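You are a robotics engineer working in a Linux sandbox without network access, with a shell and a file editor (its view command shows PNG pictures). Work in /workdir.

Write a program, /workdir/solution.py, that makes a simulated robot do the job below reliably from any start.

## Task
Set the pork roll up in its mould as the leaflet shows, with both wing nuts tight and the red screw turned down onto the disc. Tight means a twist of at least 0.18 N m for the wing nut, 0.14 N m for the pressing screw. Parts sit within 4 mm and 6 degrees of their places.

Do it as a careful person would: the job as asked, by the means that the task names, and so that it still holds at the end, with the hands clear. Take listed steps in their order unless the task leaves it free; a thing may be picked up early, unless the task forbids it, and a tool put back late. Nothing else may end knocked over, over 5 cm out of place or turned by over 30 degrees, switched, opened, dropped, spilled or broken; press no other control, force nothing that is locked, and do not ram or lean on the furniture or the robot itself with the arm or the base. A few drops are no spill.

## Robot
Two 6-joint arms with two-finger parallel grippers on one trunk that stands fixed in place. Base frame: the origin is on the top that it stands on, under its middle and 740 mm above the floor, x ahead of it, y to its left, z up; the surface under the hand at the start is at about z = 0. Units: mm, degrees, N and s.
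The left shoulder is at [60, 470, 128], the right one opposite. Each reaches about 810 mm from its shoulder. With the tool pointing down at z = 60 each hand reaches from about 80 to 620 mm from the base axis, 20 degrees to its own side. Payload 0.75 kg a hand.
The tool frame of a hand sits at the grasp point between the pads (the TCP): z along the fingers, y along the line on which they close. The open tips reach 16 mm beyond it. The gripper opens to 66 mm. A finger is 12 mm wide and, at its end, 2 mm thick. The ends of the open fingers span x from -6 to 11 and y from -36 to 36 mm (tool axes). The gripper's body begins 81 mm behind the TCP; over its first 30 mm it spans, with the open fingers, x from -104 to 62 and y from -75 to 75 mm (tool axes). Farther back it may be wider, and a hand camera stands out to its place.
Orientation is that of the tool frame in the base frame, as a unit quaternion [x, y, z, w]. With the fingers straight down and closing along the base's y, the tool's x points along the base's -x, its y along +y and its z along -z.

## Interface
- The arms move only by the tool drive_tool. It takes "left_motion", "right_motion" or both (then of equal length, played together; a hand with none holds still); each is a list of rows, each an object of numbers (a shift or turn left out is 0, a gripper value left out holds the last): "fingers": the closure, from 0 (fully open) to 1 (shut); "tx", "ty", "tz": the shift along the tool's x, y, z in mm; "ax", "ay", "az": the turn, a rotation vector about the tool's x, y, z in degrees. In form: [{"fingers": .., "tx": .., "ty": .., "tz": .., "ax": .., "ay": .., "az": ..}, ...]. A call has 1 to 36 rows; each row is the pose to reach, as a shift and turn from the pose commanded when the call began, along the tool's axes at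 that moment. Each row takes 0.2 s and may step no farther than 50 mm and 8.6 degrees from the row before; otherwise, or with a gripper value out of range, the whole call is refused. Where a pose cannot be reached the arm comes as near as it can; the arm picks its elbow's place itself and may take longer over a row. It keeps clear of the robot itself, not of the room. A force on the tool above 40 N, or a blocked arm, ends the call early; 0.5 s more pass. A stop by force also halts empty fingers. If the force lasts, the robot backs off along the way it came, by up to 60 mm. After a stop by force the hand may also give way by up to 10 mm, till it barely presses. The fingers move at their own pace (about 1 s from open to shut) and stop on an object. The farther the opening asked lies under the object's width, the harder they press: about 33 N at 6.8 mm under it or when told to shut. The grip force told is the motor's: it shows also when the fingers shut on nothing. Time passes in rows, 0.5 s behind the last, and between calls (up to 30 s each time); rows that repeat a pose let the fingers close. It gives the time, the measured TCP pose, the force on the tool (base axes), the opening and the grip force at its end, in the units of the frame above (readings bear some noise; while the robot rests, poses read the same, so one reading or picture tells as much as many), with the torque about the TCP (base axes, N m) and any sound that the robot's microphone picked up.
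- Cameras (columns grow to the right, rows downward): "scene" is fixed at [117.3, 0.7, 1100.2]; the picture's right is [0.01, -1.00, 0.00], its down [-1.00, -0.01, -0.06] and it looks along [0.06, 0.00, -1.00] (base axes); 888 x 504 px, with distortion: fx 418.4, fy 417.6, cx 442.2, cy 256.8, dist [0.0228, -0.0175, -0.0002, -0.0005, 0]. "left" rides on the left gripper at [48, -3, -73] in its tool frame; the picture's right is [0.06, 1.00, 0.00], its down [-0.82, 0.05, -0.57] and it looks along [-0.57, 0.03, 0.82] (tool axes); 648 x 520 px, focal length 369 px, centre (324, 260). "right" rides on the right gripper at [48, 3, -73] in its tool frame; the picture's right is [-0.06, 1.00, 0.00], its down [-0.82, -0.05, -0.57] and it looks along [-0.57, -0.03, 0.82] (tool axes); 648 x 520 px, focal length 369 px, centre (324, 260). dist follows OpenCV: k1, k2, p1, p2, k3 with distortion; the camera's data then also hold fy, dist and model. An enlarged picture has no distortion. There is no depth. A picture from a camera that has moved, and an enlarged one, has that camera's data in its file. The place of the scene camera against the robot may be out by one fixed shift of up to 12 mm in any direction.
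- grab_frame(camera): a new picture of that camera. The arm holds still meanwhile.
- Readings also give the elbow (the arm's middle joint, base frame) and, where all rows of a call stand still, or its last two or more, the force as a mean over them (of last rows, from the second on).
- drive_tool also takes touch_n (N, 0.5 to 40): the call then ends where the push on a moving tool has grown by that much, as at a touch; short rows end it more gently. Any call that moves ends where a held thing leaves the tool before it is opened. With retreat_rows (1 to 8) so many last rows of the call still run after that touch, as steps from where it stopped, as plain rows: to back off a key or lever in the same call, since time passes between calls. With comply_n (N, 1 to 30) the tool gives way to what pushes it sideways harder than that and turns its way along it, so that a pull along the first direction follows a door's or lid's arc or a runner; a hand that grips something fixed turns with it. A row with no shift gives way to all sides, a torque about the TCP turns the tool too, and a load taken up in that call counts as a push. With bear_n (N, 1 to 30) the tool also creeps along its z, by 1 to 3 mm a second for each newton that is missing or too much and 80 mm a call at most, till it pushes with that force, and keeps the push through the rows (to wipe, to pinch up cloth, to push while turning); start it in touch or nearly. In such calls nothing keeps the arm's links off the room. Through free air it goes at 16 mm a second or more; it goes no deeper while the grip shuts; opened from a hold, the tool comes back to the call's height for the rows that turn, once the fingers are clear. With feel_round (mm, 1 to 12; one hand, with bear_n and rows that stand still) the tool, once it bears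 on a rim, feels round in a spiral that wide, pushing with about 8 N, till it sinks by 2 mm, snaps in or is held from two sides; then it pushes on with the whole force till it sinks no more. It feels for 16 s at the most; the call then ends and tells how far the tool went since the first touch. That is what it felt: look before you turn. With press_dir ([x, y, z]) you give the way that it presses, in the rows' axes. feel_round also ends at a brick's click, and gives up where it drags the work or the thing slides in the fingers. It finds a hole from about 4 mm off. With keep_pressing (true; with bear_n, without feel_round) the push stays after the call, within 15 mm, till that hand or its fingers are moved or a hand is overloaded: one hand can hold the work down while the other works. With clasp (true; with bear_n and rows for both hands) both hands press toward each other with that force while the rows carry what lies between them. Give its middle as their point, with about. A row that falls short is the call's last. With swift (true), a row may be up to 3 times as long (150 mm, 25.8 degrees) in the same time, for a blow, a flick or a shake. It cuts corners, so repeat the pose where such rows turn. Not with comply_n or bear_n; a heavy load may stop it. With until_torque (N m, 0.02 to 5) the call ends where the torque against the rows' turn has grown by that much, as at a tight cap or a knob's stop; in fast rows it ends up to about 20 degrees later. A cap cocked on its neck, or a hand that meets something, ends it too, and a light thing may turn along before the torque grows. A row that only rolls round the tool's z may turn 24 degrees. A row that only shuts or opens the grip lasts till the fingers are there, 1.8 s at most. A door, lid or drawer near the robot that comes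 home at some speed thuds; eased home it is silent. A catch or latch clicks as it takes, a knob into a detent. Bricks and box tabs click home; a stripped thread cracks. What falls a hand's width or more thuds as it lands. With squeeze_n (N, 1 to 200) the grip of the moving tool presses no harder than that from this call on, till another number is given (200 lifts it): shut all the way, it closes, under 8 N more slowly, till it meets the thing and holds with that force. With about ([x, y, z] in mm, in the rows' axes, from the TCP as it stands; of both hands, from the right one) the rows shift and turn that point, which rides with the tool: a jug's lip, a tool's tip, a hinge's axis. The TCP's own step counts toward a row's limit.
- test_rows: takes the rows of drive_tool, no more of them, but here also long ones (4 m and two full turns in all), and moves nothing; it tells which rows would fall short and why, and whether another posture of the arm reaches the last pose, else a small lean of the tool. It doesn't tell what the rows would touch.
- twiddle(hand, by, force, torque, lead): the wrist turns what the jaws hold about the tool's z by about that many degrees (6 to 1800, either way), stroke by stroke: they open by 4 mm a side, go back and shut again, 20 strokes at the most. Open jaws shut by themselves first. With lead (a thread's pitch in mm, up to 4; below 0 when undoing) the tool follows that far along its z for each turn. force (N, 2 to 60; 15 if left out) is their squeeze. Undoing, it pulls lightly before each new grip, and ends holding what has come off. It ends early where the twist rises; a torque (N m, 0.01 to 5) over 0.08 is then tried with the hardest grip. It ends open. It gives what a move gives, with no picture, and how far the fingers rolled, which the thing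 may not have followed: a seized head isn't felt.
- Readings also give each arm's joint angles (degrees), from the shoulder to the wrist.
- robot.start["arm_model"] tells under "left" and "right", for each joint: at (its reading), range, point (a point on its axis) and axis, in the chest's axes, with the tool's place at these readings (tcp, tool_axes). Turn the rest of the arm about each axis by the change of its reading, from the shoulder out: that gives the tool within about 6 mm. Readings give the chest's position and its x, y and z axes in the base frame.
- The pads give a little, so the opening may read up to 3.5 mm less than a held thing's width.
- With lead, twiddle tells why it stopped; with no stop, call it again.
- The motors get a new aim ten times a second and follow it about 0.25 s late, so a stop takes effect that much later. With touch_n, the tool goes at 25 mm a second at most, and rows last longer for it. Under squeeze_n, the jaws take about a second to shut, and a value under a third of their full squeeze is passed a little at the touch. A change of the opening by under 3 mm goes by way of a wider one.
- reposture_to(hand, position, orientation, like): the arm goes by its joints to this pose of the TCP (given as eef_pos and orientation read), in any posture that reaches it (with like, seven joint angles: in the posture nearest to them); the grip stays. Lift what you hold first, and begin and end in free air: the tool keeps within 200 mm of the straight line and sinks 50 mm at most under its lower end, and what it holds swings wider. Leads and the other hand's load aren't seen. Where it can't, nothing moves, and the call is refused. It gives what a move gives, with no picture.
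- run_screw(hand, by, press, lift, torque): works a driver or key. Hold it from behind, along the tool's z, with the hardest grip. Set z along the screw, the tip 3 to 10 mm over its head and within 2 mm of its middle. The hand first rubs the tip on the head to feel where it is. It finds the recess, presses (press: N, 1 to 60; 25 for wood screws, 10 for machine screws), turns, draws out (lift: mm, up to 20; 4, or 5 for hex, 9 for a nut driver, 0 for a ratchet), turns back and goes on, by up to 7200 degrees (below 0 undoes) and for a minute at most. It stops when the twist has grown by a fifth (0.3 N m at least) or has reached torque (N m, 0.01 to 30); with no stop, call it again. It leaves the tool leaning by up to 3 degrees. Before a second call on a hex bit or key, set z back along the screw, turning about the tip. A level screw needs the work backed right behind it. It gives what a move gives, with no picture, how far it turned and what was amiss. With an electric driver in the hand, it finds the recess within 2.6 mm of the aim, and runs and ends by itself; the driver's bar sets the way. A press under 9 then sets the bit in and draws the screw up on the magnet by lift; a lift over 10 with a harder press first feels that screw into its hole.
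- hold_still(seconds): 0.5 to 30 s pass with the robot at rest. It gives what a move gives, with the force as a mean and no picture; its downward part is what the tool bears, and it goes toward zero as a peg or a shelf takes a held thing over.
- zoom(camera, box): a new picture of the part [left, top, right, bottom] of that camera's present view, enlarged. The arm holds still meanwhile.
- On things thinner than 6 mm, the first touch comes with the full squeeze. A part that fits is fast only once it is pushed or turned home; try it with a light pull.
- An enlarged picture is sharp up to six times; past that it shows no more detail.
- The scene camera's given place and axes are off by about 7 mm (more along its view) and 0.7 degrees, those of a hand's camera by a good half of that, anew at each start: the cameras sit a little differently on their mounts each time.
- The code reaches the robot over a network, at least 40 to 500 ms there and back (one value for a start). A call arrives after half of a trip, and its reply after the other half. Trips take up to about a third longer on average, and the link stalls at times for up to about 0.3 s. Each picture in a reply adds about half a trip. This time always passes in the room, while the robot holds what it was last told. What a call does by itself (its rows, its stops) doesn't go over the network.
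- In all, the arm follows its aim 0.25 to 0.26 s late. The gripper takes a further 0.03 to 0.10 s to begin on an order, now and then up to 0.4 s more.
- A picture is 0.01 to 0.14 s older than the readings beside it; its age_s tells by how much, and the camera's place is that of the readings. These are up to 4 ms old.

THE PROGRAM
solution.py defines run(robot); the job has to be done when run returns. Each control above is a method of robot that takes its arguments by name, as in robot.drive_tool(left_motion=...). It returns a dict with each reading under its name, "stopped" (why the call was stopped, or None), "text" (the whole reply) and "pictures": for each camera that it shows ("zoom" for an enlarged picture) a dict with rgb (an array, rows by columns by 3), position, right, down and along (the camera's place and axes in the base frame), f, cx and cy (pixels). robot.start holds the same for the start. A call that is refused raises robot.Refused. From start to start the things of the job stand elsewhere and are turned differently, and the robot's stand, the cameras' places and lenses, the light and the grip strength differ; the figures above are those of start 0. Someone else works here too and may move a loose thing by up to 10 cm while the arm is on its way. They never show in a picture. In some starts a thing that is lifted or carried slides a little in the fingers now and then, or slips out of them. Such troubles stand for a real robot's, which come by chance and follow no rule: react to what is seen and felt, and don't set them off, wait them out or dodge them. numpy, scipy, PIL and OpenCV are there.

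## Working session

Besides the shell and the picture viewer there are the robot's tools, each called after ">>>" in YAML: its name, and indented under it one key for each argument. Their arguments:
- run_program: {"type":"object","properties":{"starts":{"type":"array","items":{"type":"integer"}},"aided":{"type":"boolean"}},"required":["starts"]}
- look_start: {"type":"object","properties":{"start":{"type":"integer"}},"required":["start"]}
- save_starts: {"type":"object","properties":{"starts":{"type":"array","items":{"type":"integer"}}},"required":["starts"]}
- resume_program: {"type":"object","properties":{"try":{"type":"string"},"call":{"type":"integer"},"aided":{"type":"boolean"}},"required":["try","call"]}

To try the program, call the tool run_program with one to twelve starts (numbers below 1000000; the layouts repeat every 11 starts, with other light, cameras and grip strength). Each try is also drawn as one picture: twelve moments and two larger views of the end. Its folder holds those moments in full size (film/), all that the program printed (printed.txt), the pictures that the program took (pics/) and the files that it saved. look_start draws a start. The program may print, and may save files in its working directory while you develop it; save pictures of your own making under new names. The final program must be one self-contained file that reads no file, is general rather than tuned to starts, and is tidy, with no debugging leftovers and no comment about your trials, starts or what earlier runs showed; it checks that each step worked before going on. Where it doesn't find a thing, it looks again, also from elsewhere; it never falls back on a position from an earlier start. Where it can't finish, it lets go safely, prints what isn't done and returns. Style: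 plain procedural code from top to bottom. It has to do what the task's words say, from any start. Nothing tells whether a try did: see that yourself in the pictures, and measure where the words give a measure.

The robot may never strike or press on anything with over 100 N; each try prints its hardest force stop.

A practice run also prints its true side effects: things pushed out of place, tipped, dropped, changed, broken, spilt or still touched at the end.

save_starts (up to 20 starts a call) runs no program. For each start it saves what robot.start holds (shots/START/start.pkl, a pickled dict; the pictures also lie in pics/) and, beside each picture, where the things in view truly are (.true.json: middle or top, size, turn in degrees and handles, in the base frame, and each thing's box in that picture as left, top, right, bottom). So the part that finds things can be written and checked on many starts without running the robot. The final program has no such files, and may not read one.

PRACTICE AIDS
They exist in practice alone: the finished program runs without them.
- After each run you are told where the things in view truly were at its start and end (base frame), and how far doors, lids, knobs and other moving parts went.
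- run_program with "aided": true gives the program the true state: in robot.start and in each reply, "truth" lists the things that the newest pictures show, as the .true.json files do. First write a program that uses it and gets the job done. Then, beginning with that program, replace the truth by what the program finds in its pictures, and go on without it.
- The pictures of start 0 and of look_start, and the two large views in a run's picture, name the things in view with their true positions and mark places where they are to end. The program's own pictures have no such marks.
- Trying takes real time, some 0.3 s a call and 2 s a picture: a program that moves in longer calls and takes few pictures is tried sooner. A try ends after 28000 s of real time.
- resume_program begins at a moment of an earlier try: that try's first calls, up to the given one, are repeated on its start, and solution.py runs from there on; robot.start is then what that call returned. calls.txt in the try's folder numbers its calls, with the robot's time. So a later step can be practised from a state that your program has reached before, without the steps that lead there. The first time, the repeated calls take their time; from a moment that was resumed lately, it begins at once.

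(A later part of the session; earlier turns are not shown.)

```bash
cd /workdir; cat src/c_fit.py src/d_arm.py
```

```text
# ---------------------------------------------------------------- fitting shapes to pictures

def pixels(view, points):
    """Where points of the table frame lie in a view."""
    p = carried(inv(view.pose), points)
    return view.centre + view.f * p[:, :2] / np.maximum(p[:, 2:], 1)


def in_picture(view, spots, margin):
    return np.all((spots > margin) & (spots < np.array(view.image.shape[1::-1]) - margin), axis=1)


def blocked(points, eye, body, grow):
    """Which points a convex body, grown by so much, hides from the eye."""
    height = points @ body.planes[:, :3].T + body.planes[:, 3] - grow
    slope = (eye - points) @ body.planes[:, :3].T
    cross = -height / np.where(abs(slope) < 1e-9, 1e-9, slope)
    enter = np.where(slope < 0, cross, 0).max(axis=1, initial=0)
    leave = np.where(slope >= 0, cross, 1).min(axis=1, initial=1)
    return enter < leave


def outline(view, pose, body, spacing):
    """Points on a convex body's silhouette, anticlockwise, as rows of point, direction and tint."""
    spots = pixels(view, carried(pose, body.corners))
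    order = cv2.convexHull(spots.astype(np.float32), clockwise=True, returnPoints=False).ravel()
    order = np.r_[order, order[0]]
    corners, run = body.corners[order], np.r_[0, np.cumsum(norm(np.diff(spots[order], axis=0), axis=1))]
    at = np.arange(1, run[-1], max(spacing, run[-1] / 300))
    i = np.searchsorted(run, at) - 1
    way = corners[i + 1] - corners[i]
    points = corners[i] + way * ((at - run[i]) / (run[i + 1] - run[i]))[:, None]
    return np.c_[points, way / norm(way, axis=1)[:, None], np.tile(body.tint or (0, 0, 0), (len(at), 1))]


def visible_edges(view, form, pose, screens):
    """The shape's edge points that the view can show, as rows of point, direction and tint."""
    eye = (inv(pose) @ view.pose)[:3, 3]
    groups = [(form.edges, None)] + [(outline(view, pose, b, 6), b) for b in form.solids if b.outline]
    rows = []
    for edge, owner in groups:
        points, seen = edge[:, :3], np.ones(len(edge), bool)
        for body in form.solids:
            if body is not owner:
                alike = owner and owner.tint and owner.tint == body.tint
                seen &= ~blocked(points + 2 * (points - eye) if alike else points, eye, body, -0.2)
        rows.append(edge[seen])
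    rows = np.vstack(rows)
    rows = rows[in_picture(view, pixels(view, carried(pose, rows[:, :3])), 3)]
    for body, place in [*screens, *view.screens]:
        rows = rows[~blocked(carried(inv(place) @ pose, rows[:, :3]), (inv(place) @ view.pose)[:3, 3], body, 0.5)]
    return rows


def edge_pixels(view, pose, rows):
    """The pixels of edge points and the edges' outward normals there."""
    spots = pixels(view, carried(pose, rows[:, :3]))
    along = pixels(view, carried(pose, rows[:, :3] + 0.1 * rows[:, 3:6])) - spots
    return spots, along[:, ::-1] * (-1, 1) / (norm(along, axis=1)[:, None] + 1e-9)


def contrast(view, spots, normals, tints, offsets):
    """How sharply the picture changes at these offsets along each normal."""
    grid = spots[:, None] + offsets[:, None] * normals[:, None] - 0.5
    along = normals[:, None, ::-1] * (1, -1)
    colours = sum(cv2.remap(view.image, (grid + k * along).astype(np.float32), None, cv2.INTER_LINEAR,
                            borderMode=cv2.BORDER_REPLICATE) for k in (-1, 0, 1)) / 3
    change = colours[:, :-2] - colours[:, 2:]
    return np.where(tints.any(axis=1)[:, None], 2 * np.einsum("ijk,ik->ij", change, tints), norm(change, axis=2))


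def nearest_edges(view, spots, normals, tints, reach):
    """For each pixel, the offset of the likeliest edge along its normal, and whether there is one."""
    offsets = np.arange(-reach - 1.5, reach + 1.6, 0.5)
    strength, offsets = contrast(view, spots, normals, tints, offsets), offsets[2:-2]
    left, middle, right = strength[:, :-2], strength[:, 1:-1], strength[:, 2:]
    peak = (middle >= left) & (middle > right) & (middle > 5)
    score = np.sqrt(middle * peak) * np.exp(-0.5 * (offsets / reach) ** 2)
    best = np.arange(len(spots)), score.argmax(axis=1)
    fine = 0.25 * (left[best] - right[best]) / np.minimum(left[best] - 2 * middle[best] + right[best], -1e-6)
    return offsets[best[1]] + np.clip(fine, -0.5, 0.5), peak[best]


def best_shift(view, form, pose, screens, reach):
    """The shift in the picture, within reach pixels, that lays the shape's edges on the picture's."""
    rows = visible_edges(view, form, pose, screens)
    if len(rows) < 10:
        return np.zeros(2)
    spots, normals = edge_pixels(view, pose, rows)
    stride = max(1, reach / 20)
    smooth = cv2.GaussianBlur(view.image, (0, 0), stride)
    slope_x, slope_y = (cv2.Sobel(smooth, cv2.CV_32F, *d) * stride / 8 for d in ((1, 0), (0, 1)))
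    shifts = np.stack(np.meshgrid(*[np.arange(-reach, reach + 0.1, stride)] * 2), axis=-1).reshape(-1, 2)
    grid = (spots + shifts[:, None] - 0.5).astype(np.float32)
    change = -(cv2.remap(slope_x, grid, None, cv2.INTER_NEAREST) * normals[:, :1]
               + cv2.remap(slope_y, grid, None, cv2.INTER_NEAREST) * normals[:, 1:])
    strength = np.where(rows[:, 6:].any(axis=1), 2 * (change * rows[:, 6:]).sum(axis=2), norm(change, axis=2))
    return shifts[np.clip(strength, 0, 20).sum(axis=1).argmax()]


def fit(views, form, pose, doubt, screens=(), reaches=(10, 7, 5, 3, 2), pivot=np.eye(4)):
    """Moves a shape till its edges lie on those in the views.

    doubt tells how far the given pose may be out, as shifts and turns about the pivot in the shape's
    frame. The result holds the pose, the share of edge points that were found, and its information.
    """
    six, prior = np.zeros(6), np.diag(1 / np.square(doubt, dtype=float))
    moved = lambda change: pose @ pivot @ from_six(change) @ inv(pivot)
    information, share, count = prior, 0, 0
    for reach in reaches:
        targets, count = [], 0
        for view in views:
            rows = visible_edges(view, form, moved(six), screens)
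            if len(rows):
                spots, normals = edge_pixels(view, moved(six), rows)
                offsets, found = nearest_edges(view, spots, normals, rows[:, 6:], reach)
                targets.append((view, rows[found, :3], (spots + offsets[:, None] * normals)[found], normals[found]))
                count += len(rows)
        if count < 10:
            return SimpleNamespace(pose=pose, share=0, count=count, information=prior)

        def misses(change):
            place = moved(change)
            return np.concatenate([((pixels(v, carried(place, p)) - q) * n).sum(axis=1) for v, p, q, n in targets])

        for scale in (1, 0.5, 0.3, 0.3):
            miss = misses(six)
            slopes = np.array([(misses(six + 0.01 * e) - miss) / 0.01 for e in np.eye(6)]).T
            weights = 1 / (1 + (miss / (scale * reach)) ** 2) ** 2 / max(1, reach / 2) ** 2
            information = slopes.T @ (slopes * weights[:, None]) + prior
            six = six - np.linalg.solve(information, slopes.T @ (weights * miss) + prior @ six)
        share = np.sum(abs(misses(six)) < 1.2) / count
    return SimpleNamespace(pose=moved(six), share=share, count=count, information=information)


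# ---------------------------------------------------------------- the arms' geometry

UPPER_ARM, FOREARM, WRIST, TIP = np.array([60, 0, 300]), 300, 200, 16.3
JOINT_LOW, JOINT_HIGH = np.array([-172, -100, 28, -172, 12, -171]), np.array([172, 66, 172, 172, 122, 171])


def shoulder(hand):
    return np.array([60, 470 * SIDE[hand], 128])


def links(hand, joints):
    """The poses of elbow, wrist and tool for six joint angles."""
    turn = -SIDE[hand]
    elbow = shift(*shoulder(hand)) @ spin("z", turn * joints[0]) @ spin("y", joints[1]) @ shift(*UPPER_ARM)
    wrist = elbow @ spin("y", joints[2]) @ shift(z=FOREARM) @ spin("z", turn * joints[3])
    return elbow, wrist, wrist @ spin("y", joints[4]) @ spin("z", turn * joints[5]) @ shift(z=WRIST)


def joints_for(hand, tool):
    """The joint angles for a tool pose, with the elbow up. Beyond reach the arm is stretched."""
    turn, upper = -SIDE[hand], norm(UPPER_ARM)
    wrist = tool[:3, 3] - WRIST * tool[:3, 2] - shoulder(hand)
    span, crook = norm(wrist), np.degrees(np.arctan2(UPPER_ARM[0], UPPER_ARM[2]))
    corner = lambda a, b, c: np.degrees(np.arccos(np.clip((a * a + b * b - c * c) / (2 * a * b), -1, 1)))
    lift = np.degrees(np.arccos(wrist[2] / span)) - corner(upper, span, FOREARM) - crook
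    bend = 180 - corner(upper, FOREARM, span) + crook
    rest = inv(spin("z", heading(wrist)) @ spin("y", lift + bend)) @ tool
    return np.array([turn * heading(wrist), lift, bend, turn * heading(rest[:3, 2]), tilt(rest),
                     turn * heading(rest[2, :3] * (-1, 1, 1))])


def joints_to_read(job, hand, tool):
    """The joint readings at which the tool truly has this pose."""
    error = job.error[hand]
    return joints_for(hand, inv(from_six(error[6:12])) @ tool) - error[:6]


def correction(hand, joints, error):
    """What turns a pose that the motors tell into the true one, for joint offsets and a misplaced stand."""
    return from_six(error[6:12]) @ links(hand, joints + error[:6])[2] @ inv(links(hand, joints)[2])


def in_reach(joints):
    return bool(np.all((joints > JOINT_LOW) & (joints < JOINT_HIGH)))


def read_joints(job, hand):
    return np.delete(job.reading[hand + "_joint angles"], 2)


def read_tool(job, hand):
    return frame(job.reading[hand + "_eef_pos"], Rotation.from_quat(job.reading[hand + "_orientation"]).as_matrix())


def tool_pose(job, hand):
    return correction(hand, read_joints(job, hand), job.error[hand]) @ read_tool(job, hand)


def opening(job, hand):
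    return job.reading[hand + "_opening"]


# ---------------------------------------------------------------- clearance

BODY_BALLS = np.array([(x, y, -94, 14) for x in (-12, 12) for y in np.linspace(-63, 63, 7)]
                      + [(50, 0, -76, 15), (-80, -9, -119, 31), (-80, 9, -119, 31), (-42, 0, -122, 18)]
                      + [(0, 0, z, 42) for z in (-135, -170, -205)])
FIXTURES = [(solid(turned([(r, 0), (r, top)], sides=12)), shift(x, y)) for x, y, r, top in (
    (0, 0, 58, 45), (0, 0, 32, 700), (60, 470, 100, 20), (60, 470, 58, 150), (60, -470, 100, 20), (60, -470, 58, 150))]


def arm_balls(job, hand, joints, gap, loaded=True):
    """Balls (x, y, z, radius) that fill the gripper, the forearm and what the hand holds."""
    error = job.error[hand]
    elbow, wrist, tool = (from_six(error[6:12]) @ link for link in links(hand, joints + error[:6]))
    fingers = [(3.4 - 0.08 * d + k * (3.5 + 0.12 * d), side * (gap / 2 + 1 + 0.27 * d), TIP - d, 1.5 + 0.17 * d)
               for d in (3, 10, 20, 33, 50, 68) for k in (-1, 0, 1) for side in (1, -1)]
    balls = np.vstack([fingers, BODY_BALLS])
    balls[:, :3] = carried(tool, balls[:, :3])
    forearm = np.c_[np.linspace(wrist[:3, 3], elbow[:3, 3], 7), np.full(7, 36)]
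    if not (loaded and job.held[hand]):
        return np.vstack([balls, forearm])
    load = filling(job.held[hand].kind)
    return np.vstack([balls, forearm, np.c_[carried(tool @ job.held[hand].in_hand, load[:, :3]), load[:, 3]]])


def filling(kind):
    """Balls that roughly fill a part, in its own frame."""
    ring = lambda radius, heights, ball: [(*p, ball) for p in turned([(radius - ball, z) for z in heights], sides=12)]
    return np.array({"tube": ring(29.5, np.linspace(5, 105, 8), 6), "roll": ring(25, np.linspace(6, 94, 7), 6),
                     "disc": ring(26, [3], 3), "nut": [(-13, 0, 16, 8), (13, 0, 16, 8), (0, 0, 8, 9)],
                     "crossbar": [(x, y, 5, 6) for x in np.linspace(-67, 67, 13) for y in (-9, 9)],
                     "screw": [(0, 0, z, 6) for z in range(6, 60, 10)] + [(x, 0, 64, 8) for x in (-22, -11, 11, 22)]}[kind])


def bodies(job, without=()):
    """The bodies of all things whose places are known, each with its place."""
    return [(body, thing.pose) for thing in job.things if thing.pose is not None and not any(thing is t for t in without)
            for body in (TUBE_WALL if thing.kind == "tube" else SHAPES[thing.kind].solids)]


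def clearance(job, hand, postures, gap, without=(), alone=False):
    """The least room that the arm has in these postures; alone, its load, the table and the other arm are left out."""
    balls = np.vstack([arm_balls(job, hand, joints, gap, not alone) for joints in postures])
    room = 40
    if not alone:
        other = arm_balls(job, OTHER[hand], read_joints(job, OTHER[hand]), 66)
        room = min(room, (balls[:, 2] - balls[:, 3]).min(),
                   (norm(balls[:, None, :3] - other[:, :3], axis=2) - balls[:, 3:] - other[:, 3]).min() - 15)
    for body, place in FIXTURES + bodies(job, [*without, job.held[hand]]):
        near = (balls[:, :3] - place[:3, 3]) @ place[:3, :3]
        close = np.maximum(body.low - near, near - body.high).max(axis=1) - balls[:, 3] < room
        if close.any():
            room = min(room, ((near[close] @ body.planes[:, :3].T + body.planes[:, 3]).max(axis=1) - balls[close, 3]).min())
    return room


# ---------------------------------------------------------------- moving

class Trouble(Exception):
    """A step did not work."""


def call(job, control, **arguments):
    reply = getattr(job.robot, control)(**arguments)
    if "left_eef_pos" in reply:
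        job.reading = reply
    return reply


def drive(job, hand, aims, fingers=None, **options):
    """Sends poses, as the motors tell them, as rows. Gives the reason if the call stopped early."""
    rows = [dict(zip(("tx", "ty", "tz", "ax", "ay", "az"), to_six(inv(job.aim[hand]) @ aim).round(3).tolist())) for aim in aims]
    for row, gap in zip(rows, fingers or ()):
        row["fingers"] = float(np.clip(1 - gap / 66, 0, 1))
    stopped = call(job, "drive_tool", **{hand + "_motion": rows}, **options)["stopped"]
    lost = stopped or "bear_n" in options or "comply_n" in options
    job.aim[hand] = read_tool(job, hand) if lost else aims[-1]
    return stopped


def set_fingers(job, hand, gap, **options):
    drive(job, hand, [job.aim[hand]] * 2, [gap] * 2, **options)


def between(hand, postures, stride, turn=7):
    """Postures along a way through the given ones, so close that each step is a row."""
    steps = [postures[0]]
    for start, end in zip(postures, postures[1:]):
        probes = [links(hand, q)[2] for q in np.linspace(start, end, 9)]
        moves = np.array([to_six(inv(a) @ b) for a, b in zip(probes, probes[1:])])
        count = 8 * max(norm(moves[:, :3], axis=1).max() / stride, norm(moves[:, 3:], axis=1).max() / turn)
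        steps += list(np.linspace(start, end, int(count) + 2)[1:])
    return steps


def follow(job, hand, postures, **options):
    aims = [links(hand, joints)[2] for joints in postures]
    for first in range(0, len(aims), 35):
        rows = aims[first:first + 35]
        stopped = drive(job, hand, rows + rows[-1:], **options)
        if stopped:
            return stopped
        if norm(read_tool(job, hand)[:3, 3] - rows[-1][:3, 3]) > 45:
            job.aim[hand] = read_tool(job, hand)
            return "the arm fell short"
    return None


def straight(job, hand, start, end, stride):
    """The postures along a straight line between two tool poses."""
    way = to_six(inv(start) @ end)
    count = int(max(norm(way[:3]) / stride, norm(way[3:]) / 6)) + 1
    return [joints_to_read(job, hand, start @ from_six(way * k / count)) for k in range(1, count + 1)]


def aimed_pose(job, hand):
    return correction(hand, read_joints(job, hand), job.error[hand]) @ job.aim[hand]


SCATTER = np.array([(8, 0, 0, 0, 0, 0), (0, 14, 0, 0, -14, 0), (0, 0, 24, 0, -24, 0), (0, 0, 0, 0, 6, 0), (0, 0, 0, 0, 0, 35)])


def shortest_way(lengths, is_free):
    """The stations on the shortest way from the first to the second whose legs are all free, or None."""
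    for _ in range(1500):
        before, way = dijkstra(lengths, indices=1, return_predecessors=True)[1], [0]
        while way[-1] > 1 or len(way) == 1:
            way.append(before[way[-1]])
        if way[-1] < 0:
            return None
        barred = next((leg for leg in zip(way, way[1:]) if not is_free(*sorted(leg))), None)
        if barred is None:
            return way
        lengths[barred], lengths[barred[::-1]] = 0, 0
    return None


def plan_way(job, hand, goal):
    """The postures along a short and rather high way to a pose that keeps clear of everything."""
    start, gap, dice = aimed_pose(job, hand), opening(job, hand), np.random.default_rng(0)
    first, last = joints_for(hand, job.aim[hand]), joints_to_read(job, hand, goal)
    point = lambda joints: links(hand, joints + job.error[hand][:6])[2][:3, 3]
    ends = [(point(joints), clearance(job, hand, [joints], gap)) for joints in (first, last)]
    for margin, count in ((18, 60), (18, 250), (12, 400), (6, 400)):
        def is_clear(joints):
            needed = min(margin, *(room + norm(point(joints) - end) * margin / 90 - 3 for end, room in ends))
            return clearance(job, hand, [joints], gap) > needed

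        @cache
        def is_free(i, j):
            return all(is_clear(joints) for joints in dice.permutation(between(hand, [stations[i], stations[j]], 15)[1:-1]))

        stations = [joints_to_read(job, hand, shift(z=rise) @ end) for end in (start, goal) for rise in (30, 60, 100, 140, 180)]
        stations += list(first + dice.uniform(-0.1, 1.1, (count, 1)).clip(0, 1) * (last - first) + dice.normal(size=(count, 5)) @ SCATTER)
        stations = [first, last] + [q for q in stations if in_reach(q) and (abs(point(q)) < (470, 520, 330)).all() and is_clear(q)]
        points = np.array([(*point(q), 2 * q[5]) for q in stations])
        lows = np.maximum(0, 1 - points[:, 2] / 220)
        lengths = norm(points[:, None] - points, axis=2)
        way = shortest_way(lengths * (1 + 3 * (lows[:, None] + lows)) + 10, is_free)
        if way:
            log("way", hand, margin, count, len(way), is_free.cache_info().misses)
            return between(hand, [stations[i] for i in way], 25 if job.held[hand] else 40)
    raise Trouble(f"the {hand} hand has no clear way")


def travel(job, hand, goal):
    way = plan_way(job, hand, goal)
    stopped = follow(job, hand, way[1:])
    if stopped:
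        raise Trouble(f"the {hand} hand was stopped on its way: {stopped}")
    sense = np.tanh((way[-1] - way[max(-3, -len(way))]) / 0.5)
    job.sag[hand] = joints_for(hand, job.aim[hand]) - joints_for(hand, read_tool(job, hand)) - 0.7 * sense * play(way[-1])


def play(joints):
    """How far each joint trails its command, by friction."""
    return np.array([0.08, 0.5 + joints[1] / 140, 0.33, 0.2, 0.24, 0.08])


def lead_along(job, hand, postures, touching=False, **options):
    """Moves through postures, leading each joint by its play. Gives the reason if it stopped early.

    In free air it also learns by how much each joint sags under its command.
    """
    now = joints_for(hand, read_tool(job, hand))
    way = np.array(postures) + now - joints_to_read(job, hand, tool_pose(job, hand))
    lead, width = joints_for(hand, job.aim[hand]) - now, play(now)
    sag = job.sag[hand] if touching else np.clip(job.sag[hand], lead - width, lead + width)
    senses = np.tanh((np.diff([now, *way], axis=0) * len(way) / 0.08) ** 3)
    for row, sense in zip(way, senses):
        lead = (1 - abs(sense)) * np.clip(lead, sag - width, sag + width) + abs(sense) * sag + sense * width
        row += lead
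    stopped = follow(job, hand, between(hand, [joints_for(hand, job.aim[hand]), *way], 45, 8.3)[1:], **options)
    if not (touching or stopped):
        lead = joints_for(hand, job.aim[hand]) - joints_for(hand, read_tool(job, hand))
        job.sag[hand] = np.where(abs(senses[-1]) > 0.9, lead - senses[-1] * width, sag)
    return stopped


def glide(job, hand, goal, stride=4, touching=False):
    """Moves the tool straight and slowly to a pose."""
    stopped = lead_along(job, hand, straight(job, hand, tool_pose(job, hand), goal, stride), touching)
    if stopped:
        raise Trouble(f"the {hand} hand was stopped: {stopped}")


def settle(job, hand, goal, within=0.7, point=(0, 0, TIP), tries=8):
    """Nudges the tool till a point of it rests at its goal. Gives what is left sideways."""
    for attempt in range(tries + 1):
        tool = tool_pose(job, hand)
        off, turn = carried(goal, point) - carried(tool, point), norm(to_six(inv(tool) @ goal)[3:])
        if attempt == tries or (norm(off[:2]) < within * (1 + attempt / 8) and abs(off[2]) < 1.5 and turn < 1):
            return norm(off[:2])
        glide(job, hand, shift(z=-off[2] * (abs(off[2]) < 1.2)) @ goal, 2.5)
```

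```bash
cd /workdir; cat src/e_look.py src/e_mfind.py src/f_handle.py
```

```text
# ---------------------------------------------------------------- looking

def told_pose(picture):
    axes = Rotation.from_matrix(np.c_[picture["right"], picture["down"], picture["along"]]).as_matrix()
    return frame(picture["position"], axes)


def make_view(job, camera, picture):
    """A picture with its camera's true pose. A hand's camera is placed by the same readings as its tool."""
    view = SimpleNamespace(camera=camera, pose=job.scene_error @ told_pose(picture), f=picture["f"], screens=[],
                           centre=np.array([picture["cx"], picture["cy"]]),
                           image=cv2.GaussianBlur(picture["rgb"].astype(np.float32), (0, 0), 0.8))
    if camera in HANDS:
        view.joints, view.told = read_joints(job, camera), read_tool(job, camera) @ job.mount[camera]
        place_view(job, view, opening(job, camera))
    return view


def place_view(job, view, gap):
    error = job.error[view.camera]
    told = correction(view.camera, view.joints, error) @ view.told
    view.tool, view.pose = told @ inv(job.mount[view.camera]), told @ from_six(error[12:])
    view.screens = finger_screens(gap, view.tool)


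def look(job, camera, points=None, margin=25, most=3):
    """A new view from a camera, enlarged up to so many times round the points if any are given."""
    if points is None:
        return make_view(job, camera, call(job, "grab_frame", camera=camera)["pictures"][camera])
    whole = make_view(job, camera, job.robot.start["pictures"][camera])
    size = np.array(whole.image.shape[1::-1])
    spots = np.clip(pixels(whole, points), 0, size)
    half = size / 2 * np.clip(((np.ptp(spots, axis=0) + 2 * margin) / size).max(), 1 / most, 0.99)
    middle = np.clip((spots.min(axis=0) + spots.max(axis=0)) / 2, half, size - half)
    window = [int(round(v)) for v in (*(middle - half), *(middle + half))]
    return make_view(job, camera, call(job, "zoom", camera=camera, box=window)["pictures"]["zoom"])


def corners_of(thing, pose=None):
    return carried(thing.pose if pose is None else pose, np.vstack([b.corners for b in SHAPES[thing.kind].solids]))


def shifted_in(view, pose, point, by):
    """The pose moved across the line of sight so that a point of it shifts by so many pixels."""
    depth = carried(inv(view.pose) @ pose, point)[2]
    return shift(*(view.pose[:3, :2] @ by * depth / view.f)) @ pose


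# ---------------------------------------------------------------- calibrating the arms on the mould's base

ERROR_DOUBT = np.array([1.5, 1, 1, 4, 2, 4] + [15, 15, 8] + [0.7] * 3 + [6] * 3 + [0.5] * 3)
SIGHTING_FLOOR = np.diag(np.square([0.25] * 3 + [0.05] * 3))
SIGHTING_POSES = ((130, 0, 250, 0, 0), (120, -55, 245, 0, 0), (250, -40, 230, -12, 10), (320, 0, 235, -20, 0),
                  (240, 35, 230, -10, -10), (120, 55, 245, 0, 0), (95, 105, 235, 0, 0), (70, 0, 235, 18, 0),
                  (95, -105, 235, 0, 0), (170, -20, 215, -25, -12), (190, 20, 280, 5, 12))


def solve_errors(job, hand):
    """Fits the joints' offsets, the stand's place and the camera's mount to all sightings so far."""
    def misses(error):
        mount, parts = from_six(error[12:]), [error / ERROR_DOUBT]
        for s in job.sightings[hand]:
            camera = correction(hand, s.joints, error) @ s.told @ mount
            parts.append(s.weight @ to_six(inv(job.base.pose) @ camera @ s.base))
        parts += [to_six(inv(seen) @ job.mount[hand] @ mount) / 0.4 for seen in job.mounts_seen[hand]]
        return np.concatenate(parts)

    job.error[hand] = least_squares(misses, job.error[hand], loss="soft_l1", f_scale=2, x_scale=ERROR_DOUBT).x


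def sight_base(job, view, reach):
    """Measures where the base lies in a hand's view, and keeps that for the calibration."""
    hand, form = view.camera, SHAPES["base"]
    place_view(job, view, 66)
    by = best_shift(view, form, job.base.pose, [], reach)
    pose = view.pose @ from_six([0, 0, 0, *np.degrees(by[::-1] * (-1, 1) / view.f), 0]) @ inv(view.pose) @ job.base.pose
    result = fit([view], form, pose, [reach / 2] * 3 + [reach / 8] * 3, bodies(job, [job.base]) if reach < 10 else [],
                 [r for r in (14, 10, 8, 6, 4, 3, 2) if r <= reach])
    note(job, "sight", job.base, view, result, [])
    if result.share > 0.6 and result.count > 120:
        weight = np.linalg.cholesky(inv(inv(result.information) + SIGHTING_FLOOR)).T
        job.sightings[hand].append(SimpleNamespace(joints=view.joints, told=view.told, weight=weight, base=inv(view.pose) @ result.pose))


def sight_fingers(job, view):
    """Measures how the camera sits on its gripper, from the open fingers in its view."""
    bare = SimpleNamespace(**{**vars(view), "screens": []})
    form = finger_edges(66)
    tries = [view.tool @ shift(z=depth) for depth in (-8, -4, 0, 4, 8)]
    tries = [shifted_in(bare, pose, (3, 0, TIP), best_shift(bare, form, pose, [], 40)) for pose in tries]
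    result = max((fit([bare], form, pose, [8] * 3 + [0.5] * 3) for pose in tries), key=lambda r: r.share)
    if result.share > 0.8:
        job.mounts_seen[view.camera].append(inv(result.pose) @ view.pose)


def calibrate(job, hand):
    """Looks at the base from all round, so that the hand's true pose follows from its readings."""
    centre, views = job.base.pose[:3, 3], []
    toward = heading(shoulder(hand) - centre)
    for distance, bearing, height, lean, roll in SIGHTING_POSES:
        position = carried(shift(*centre) @ spin("z", toward + bearing), (distance, 0, height))
        goal = downward(position, toward + bearing + 180, lean) @ spin("x", roll)
        joints = joints_to_read(job, hand, goal)
        if not in_reach(joints) or clearance(job, hand, [joints], 66) < 22:
            continue
        travel(job, hand, goal)
        known = len(job.sightings[hand])
        views.append(look(job, hand, corners_of(job.base) if known > 1 and job.mounts_seen[hand] else None))
        if known < 2 or not job.mounts_seen[hand]:
            sight_fingers(job, views[-1])
        sight_base(job, views[-1], (100, 50, 25)[min(known, 2)])
        solve_errors(job, hand)
    for _ in range(2):
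        job.sightings[hand] = []
        for view in views:
            sight_base(job, view, 6)
        solve_errors(job, hand)
    if len(job.sightings[hand]) < 4 or not job.mounts_seen[hand]:
        raise Trouble(f"the {hand} camera does not make out the base or its fingers")


def anchor_to_robot(job, hand):
    """Shifts the table's frame, which came from the scene camera, so that a calibrated arm stands at its place in it."""
    back = shift(*-job.error[hand][6:8])
    job.scene_error = back @ job.scene_error
    job.error[hand][6:8] = 0
    for thing in job.things:
        thing.pose = None if thing.pose is None else back @ thing.pose


def park(job, hand):
    goal = downward((370, 470 * SIDE[hand], 255))
    if norm(tool_pose(job, hand)[:3, 3] - goal[:3, 3]) > 50:
        travel(job, hand, goal)


def new_job(robot):
    job = SimpleNamespace(robot=robot, reading=robot.start, things=[], held={h: None for h in HANDS},
                          error={h: np.zeros(18) for h in HANDS}, sightings={h: [] for h in HANDS},
                          mounts_seen={h: [] for h in HANDS}, sag={h: np.zeros(6) for h in HANDS}, scene_error=np.eye(4))
    job.aim = {h: read_tool(job, h) for h in HANDS}
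    job.mount = {h: inv(job.aim[h]) @ told_pose(robot.start["pictures"][h]) for h in HANDS}
    return job


def new_thing(job, kind, pose=None):
    job.things.append(SimpleNamespace(kind=kind, pose=pose, in_hand=None, fitted=False))
    return job.things[-1]


# ---------------------------------------------------------------- finding things on the table

TABLE_LOW, TABLE_HIGH = np.array([-20, -600]), np.array([540, 600])
FOOTPRINTS = {  # material, the height of the outline, its half sizes, whether it is round
    "base": ("metal", 13, 85, 55, False), "crossbar": ("metal", 10, 72, 14, False), "disc": ("metal", 4.5, 26, 26, True),
    "tube": ("rim", 110, 29, 29, True), "roll": ("green", 97, 25, 25, True), "nut": ("brass", 14, 19, 5, False),
    "screw": ("red", 66, 29, 8, False)}


def ramp(values, low, high):
    return np.clip((values - low) / (high - low), 0, 1)


def likeness(view, material):
    """How much each pixel of a view looks like the material, judged against the blue of the table."""
    logs = np.log(view.image + 6)
    blue = logs[..., 2] - logs[..., 0]
    logs -= np.median(logs[blue >= np.percentile(blue, 65)], axis=0)
    warm, red, bright = logs[..., 0] - logs[..., 2], logs[..., 0] - logs[..., 1], logs[..., 1]
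    return {"metal": ramp(warm, 0.12, 0.3) * ramp(warm, 1, 0.75) * ramp(bright, -0.6, -0.2) * ramp(red, -0.05, 0.1),
            "brass": ramp(warm, 0.55, 0.85) * ramp(warm - 1.9 * red, 0.05, 0.25) * ramp(red, 0, 0.12),
            "green": ramp(warm, 0.25, 0.5) * ramp(red, 0.15, 0), "red": ramp(red, 0.75, 1), "rim": logs[..., 0]}[material]


def level_map(view, material, height, low, high, screens):
    """The likeness to a material on a level, a millimetre a pixel. What is hidden counts as doubtful."""
    grid = np.mgrid[low[0]:high[0], low[1]:high[1]].transpose(1, 2, 0)
    spots = pixels(view, np.c_[grid.reshape(-1, 2), np.full(grid.size // 2, height)]).reshape(grid.shape).astype(np.float32) - 0.5
    free = np.ones(view.image.shape[:2], np.uint8)
    for body, place in [*screens, *view.screens]:
        hull = cv2.convexHull(pixels(view, carried(place, body.corners)).astype(np.int32))
        cv2.polylines(cv2.fillConvexPoly(free, hull, 0), [hull], True, 0, 7)
    values = cv2.remap(likeness(view, material).astype(np.float32), spots, None, cv2.INTER_LINEAR, borderMode=cv2.BORDER_REPLICATE)
    if material == "rim":
        values = ramp(cv2.morphologyEx(values, cv2.MORPH_TOPHAT, np.ones((5, 5))), 0.03, 0.2)
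    return np.where(cv2.remap(free, spots, None, cv2.INTER_NEAREST), values, 0.3).astype(np.float32)


def template(kind, yaw):
    """Weights that favour the thing's footprint and count against a band round it."""
    material, _, half_x, half_y, is_round = FOOTPRINTS[kind]
    reach = int(np.hypot(half_x, half_y)) + 10
    u, v = np.mgrid[-reach:reach + 1, -reach:reach + 1]
    x, y = np.tensordot(spin("z", -yaw)[:2, :2], [u, v], 1)
    out = np.hypot(x, y) - half_x if is_round else np.maximum(abs(x) - half_x, abs(y) - half_y)
    if material == "rim":
        out = 2 * abs(out) - 2.4
    if kind == "nut":
        out = np.minimum(out + 2, np.hypot(x, y) - 9)
    inside, band = (out <= 0) & (out > -25), (out > 1.5) & (out < 10)
    return (inside / inside.sum() - band / band.sum()).astype(np.float32)


def candidates(view, kind, low, high, screens, count=3):
    """The likeliest places of a standing thing within a patch of the table, as (score, pose)."""
    material, height, _, _, is_round = FOOTPRINTS[kind]
    foot = SCREW_FOOT * (kind == "screw")
    values, yaws = level_map(view, material, height + foot, low, high, screens), [0] if is_round else np.arange(-90, 90, 7.5)
    scores = np.array([cv2.filter2D(values, -1, template(kind, yaw), borderType=cv2.BORDER_CONSTANT) for yaw in yaws])
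    best, found = scores.max(axis=0), []
    for _ in range(count):
        i, j = np.unravel_index(best.argmax(), best.shape)
        if best[i, j] > 0.4:
            found.append((best[i, j], shift(low[0] + i, low[1] + j, foot) @ spin("z", yaws[scores[:, i, j].argmax()])))
        best[max(0, i - 25):i + 26, max(0, j - 25):j + 26] = 0
    return found


def fit_standing(view, kind, pose, screens):
    """Fits a thing that stands on the table to a view."""
    lax = 1 if view.camera in HANDS else 3
    return fit([view], SHAPES[kind], pose, [6, 6, 0.3 * lax, 0.05, 0.05, 0.01 if kind in ROUND else 8], screens, (9, 6, 4, 3, 2))


def spot(job, view, thing, low=TABLE_LOW, high=TABLE_HIGH):
    """The best match for a thing within a patch of the table that a view shows, as (merit, fit), or None."""
    low, high = np.maximum(low, TABLE_LOW).astype(int), np.minimum(high, TABLE_HIGH).astype(int)
    twins = [t.pose[:2, 3] for t in job.things if t.kind == thing.kind and t is not thing and t.pose is not None]
    matches, screens = [], bodies(job, [t for t in job.things if not t.fitted])
    for score, pose in candidates(view, thing.kind, low, high, screens):
        result = fit_standing(view, thing.kind, pose, screens)
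        if result.share > 0.45 and score + result.share > 1.15 and all(norm(twin - result.pose[:2, 3]) > 15 for twin in twins):
            matches.append((score + result.share, result))
    return max(matches, key=lambda match: match[0], default=None)


def set_place(job, thing, pose):
    """Notes where a thing stands. The screw stands in its block."""
    thing.pose = pose
    if thing.kind == "screw":
        job.block.pose = shift(*pose[:2, 3])


def survey(job, things):
    """Looks for the things from the scene camera. Gives those that it does not show."""
    patches = [(np.array([TABLE_LOW[0], y - 250]), np.array([TABLE_HIGH[0], y + 250])) for y in (-350, 0, 350)]
    views = [look(job, "scene", np.array(box(230, 200, 0, 60)) + (250, (low[1] + high[1]) / 2, 0), 5, 6) for low, high in patches]
    missing = []
    for thing in things:
        matches = [match for view, patch in zip(views, patches) if (match := spot(job, view, thing, *patch))]
        if matches:
            set_place(job, thing, max(matches, key=lambda match: match[0])[1].pose)
        else:
            missing.append(thing)
    return missing


def search(job, thing):
    """Looks for a thing all over the table, from the scene camera and then from the hands."""
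    for hand in HANDS:
        park(job, hand)
    if not survey(job, [thing]):
        return
    for hand in HANDS:
        for x, y, yaw in ((250, 300, -45), (300, 150, -60), (330, 400, 0), (200, 200, -110), (300, 470, 60), (300, 300, -150)):
            goal = downward((x, y * SIDE[hand], 270), yaw * SIDE[hand], 12)
            if in_reach(joints_to_read(job, hand, goal)):
                travel(job, hand, goal)
                match = spot(job, look(job, hand), thing)
                if match:
                    return set_place(job, thing, match[1].pose)
        park(job, hand)
    raise Trouble(f"the {thing.kind} is nowhere to be seen standing on the table")


# ---------------------------------------------------------------- choosing grips

def grip_of(height, top, width, gap, pad, leans):
    """How a part is gripped: the fingertips' height and its own over its foot, its width between the fingers,
    the opening for coming and going, the place along the tool's x that meets its axis, and the leans allowed."""
    return SimpleNamespace(height=height, top=top, width=width, gap=gap, pad=pad, leans=leans)


LEANS = (0, -8, 8, -15, 15, -22, -30)
GRIPS = {"tube": grip_of(90, 110, 59, 66, 3.4, LEANS), "roll": grip_of(87, 100, 50, 66, 3.4, LEANS),
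         "disc": grip_of(13, 27, 18, 32, 3.4, LEANS), "crossbar": grip_of(2, 10, 28, 50, 3.4, LEANS),
         "nut": grip_of(2.5, 24, 18, 48, 0.3, (0,)), "screw": grip_of(57, 72, 14.5, 40, 0, (0, -12, -20, -27, -34))}
THREADED = ("nut", "screw")
ANY_WAY, TWO_WAYS = range(0, 360, 15), (0, 180)


def grip_pose(kind, lean=0):
    """The tool's pose in the frame of a part that it holds."""
    return downward((0, 0, GRIPS[kind].height), 0, lean) @ shift(-GRIPS[kind].pad, 0, -TIP)


def strain(job, hand, thing, poses):
    """How awkward these tool poses are for an arm at work on a thing: near its joints' ends or near other things."""
    postures = np.array([joints_to_read(job, hand, pose) for pose in poses])
    if not in_reach(postures):
        return np.inf
    room = clearance(job, hand, postures, GRIPS[thing.kind].gap, [thing], alone=True)
    near_ends = np.maximum(0, 15 - np.minimum(postures - JOINT_LOW, JOINT_HIGH - postures))[:, :5].max()
    return np.inf if room < 2 else max(0, 15 - room) ** 2 / 10 + near_ends + abs(postures[:, 3:]).max(axis=0) @ (0.05, 0, 0.01)


def sweep(job, hand, pose, grip):
    """How far a hand with this grip can turn a part clockwise from its pose."""
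    for angle in range(0, 340, 5):
        if not in_reach(joints_to_read(job, hand, pose @ spin("z", -angle - 8) @ grip)):
            break
    return angle


def best_pick(job, hand, thing, pose, grip):
    """The way round in which a hand best takes a part that stands at a pose, as (cost, pose turned that way)."""
    over = GRIPS[thing.kind].top - GRIPS[thing.kind].height
    poses = [pose @ spin("z", turn) for turn in (ANY_WAY if thing.kind in ROUND else TWO_WAYS)]
    return min(((strain(job, hand, thing, [shift(z=rise) @ p @ grip for rise in (0, over + 35)]), p) for p in poses), key=cost)


def best_put(job, hand, thing, seat, grip):
    """The way round in which a hand best puts a part on its seat, as (cost, pose turned that way)."""
    options = []
    for turn in TWO_WAYS if thing.kind == "crossbar" else ANY_WAY:
        pose = seat.pose @ spin("z", turn)
        awkward = strain(job, hand, thing, [shift(z=rise) @ pose @ grip for rise in (0, seat.mouth + 14)])
        if thing.kind in THREADED and seat.mouth and awkward < np.inf:
            angle = sweep(job, hand, pose, grip)
            awkward += np.inf if angle < 60 else 5000 / angle
        options.append((awkward, pose))
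    return min(options, key=cost)


def cost(option):
    return option[0]


def best_grip(job, thing, pose, seat, hands=HANDS):
    """The hand and grip that best bring a part from a pose to a seat, as (cost, hand, grip, pose turned for it)."""
    best = np.inf, None, None, None
    for hand in hands:
        for lean in GRIPS[thing.kind].leans if seat.mouth else LEANS:
            grip = grip_pose(thing.kind, lean)
            if abs(lean) / 4 < best[0]:
                taking, turned_pose = best_pick(job, hand, thing, pose, grip)
                if taking < best[0]:
                    best = min(best, (abs(lean) / 4 + taking + best_put(job, hand, thing, seat, grip)[0], hand, grip, turned_pose), key=cost)
    return best


def free_spot(job, thing, seat):
    """A free seat on the table from which one hand can bring a part home once the other has set it there."""
    others = np.vstack([carried(place, body.corners)[:, :2] for body, place in FIXTURES + bodies(job, [thing])])
    places = [np.array([x, y]) for x in range(110, 421, 30) for y in range(-270, 271, 30)]
    places = [p for p in places if norm(others - p, axis=1).min() > FOOTPRINTS[thing.kind][2] + 45
              and (abs(carried(inv(job.base.pose), [*p, 0])[:2]) > (130, 100)).any()]
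    options = []
    for place in sorted(places, key=lambda p: sum(norm(p - shoulder(hand)[:2]) ** 4 for hand in HANDS))[:25]:
        stop = SimpleNamespace(pose=shift(*place) @ spin("z", 90), mouth=0)
        onward = best_grip(job, thing, stop.pose, seat)
        if onward[0] < np.inf:
            options.append((onward[0] + best_grip(job, thing, thing.pose, stop, [OTHER[onward[1]]])[0], stop, OTHER[onward[1]]))
        if sum(option[0] < np.inf for option in options) == 4:
            break
    if not options or min(options, key=cost)[0] == np.inf:
        raise Trouble(f"no hand can bring the {thing.kind} to its place")
    return min(options, key=cost)[1:]
```

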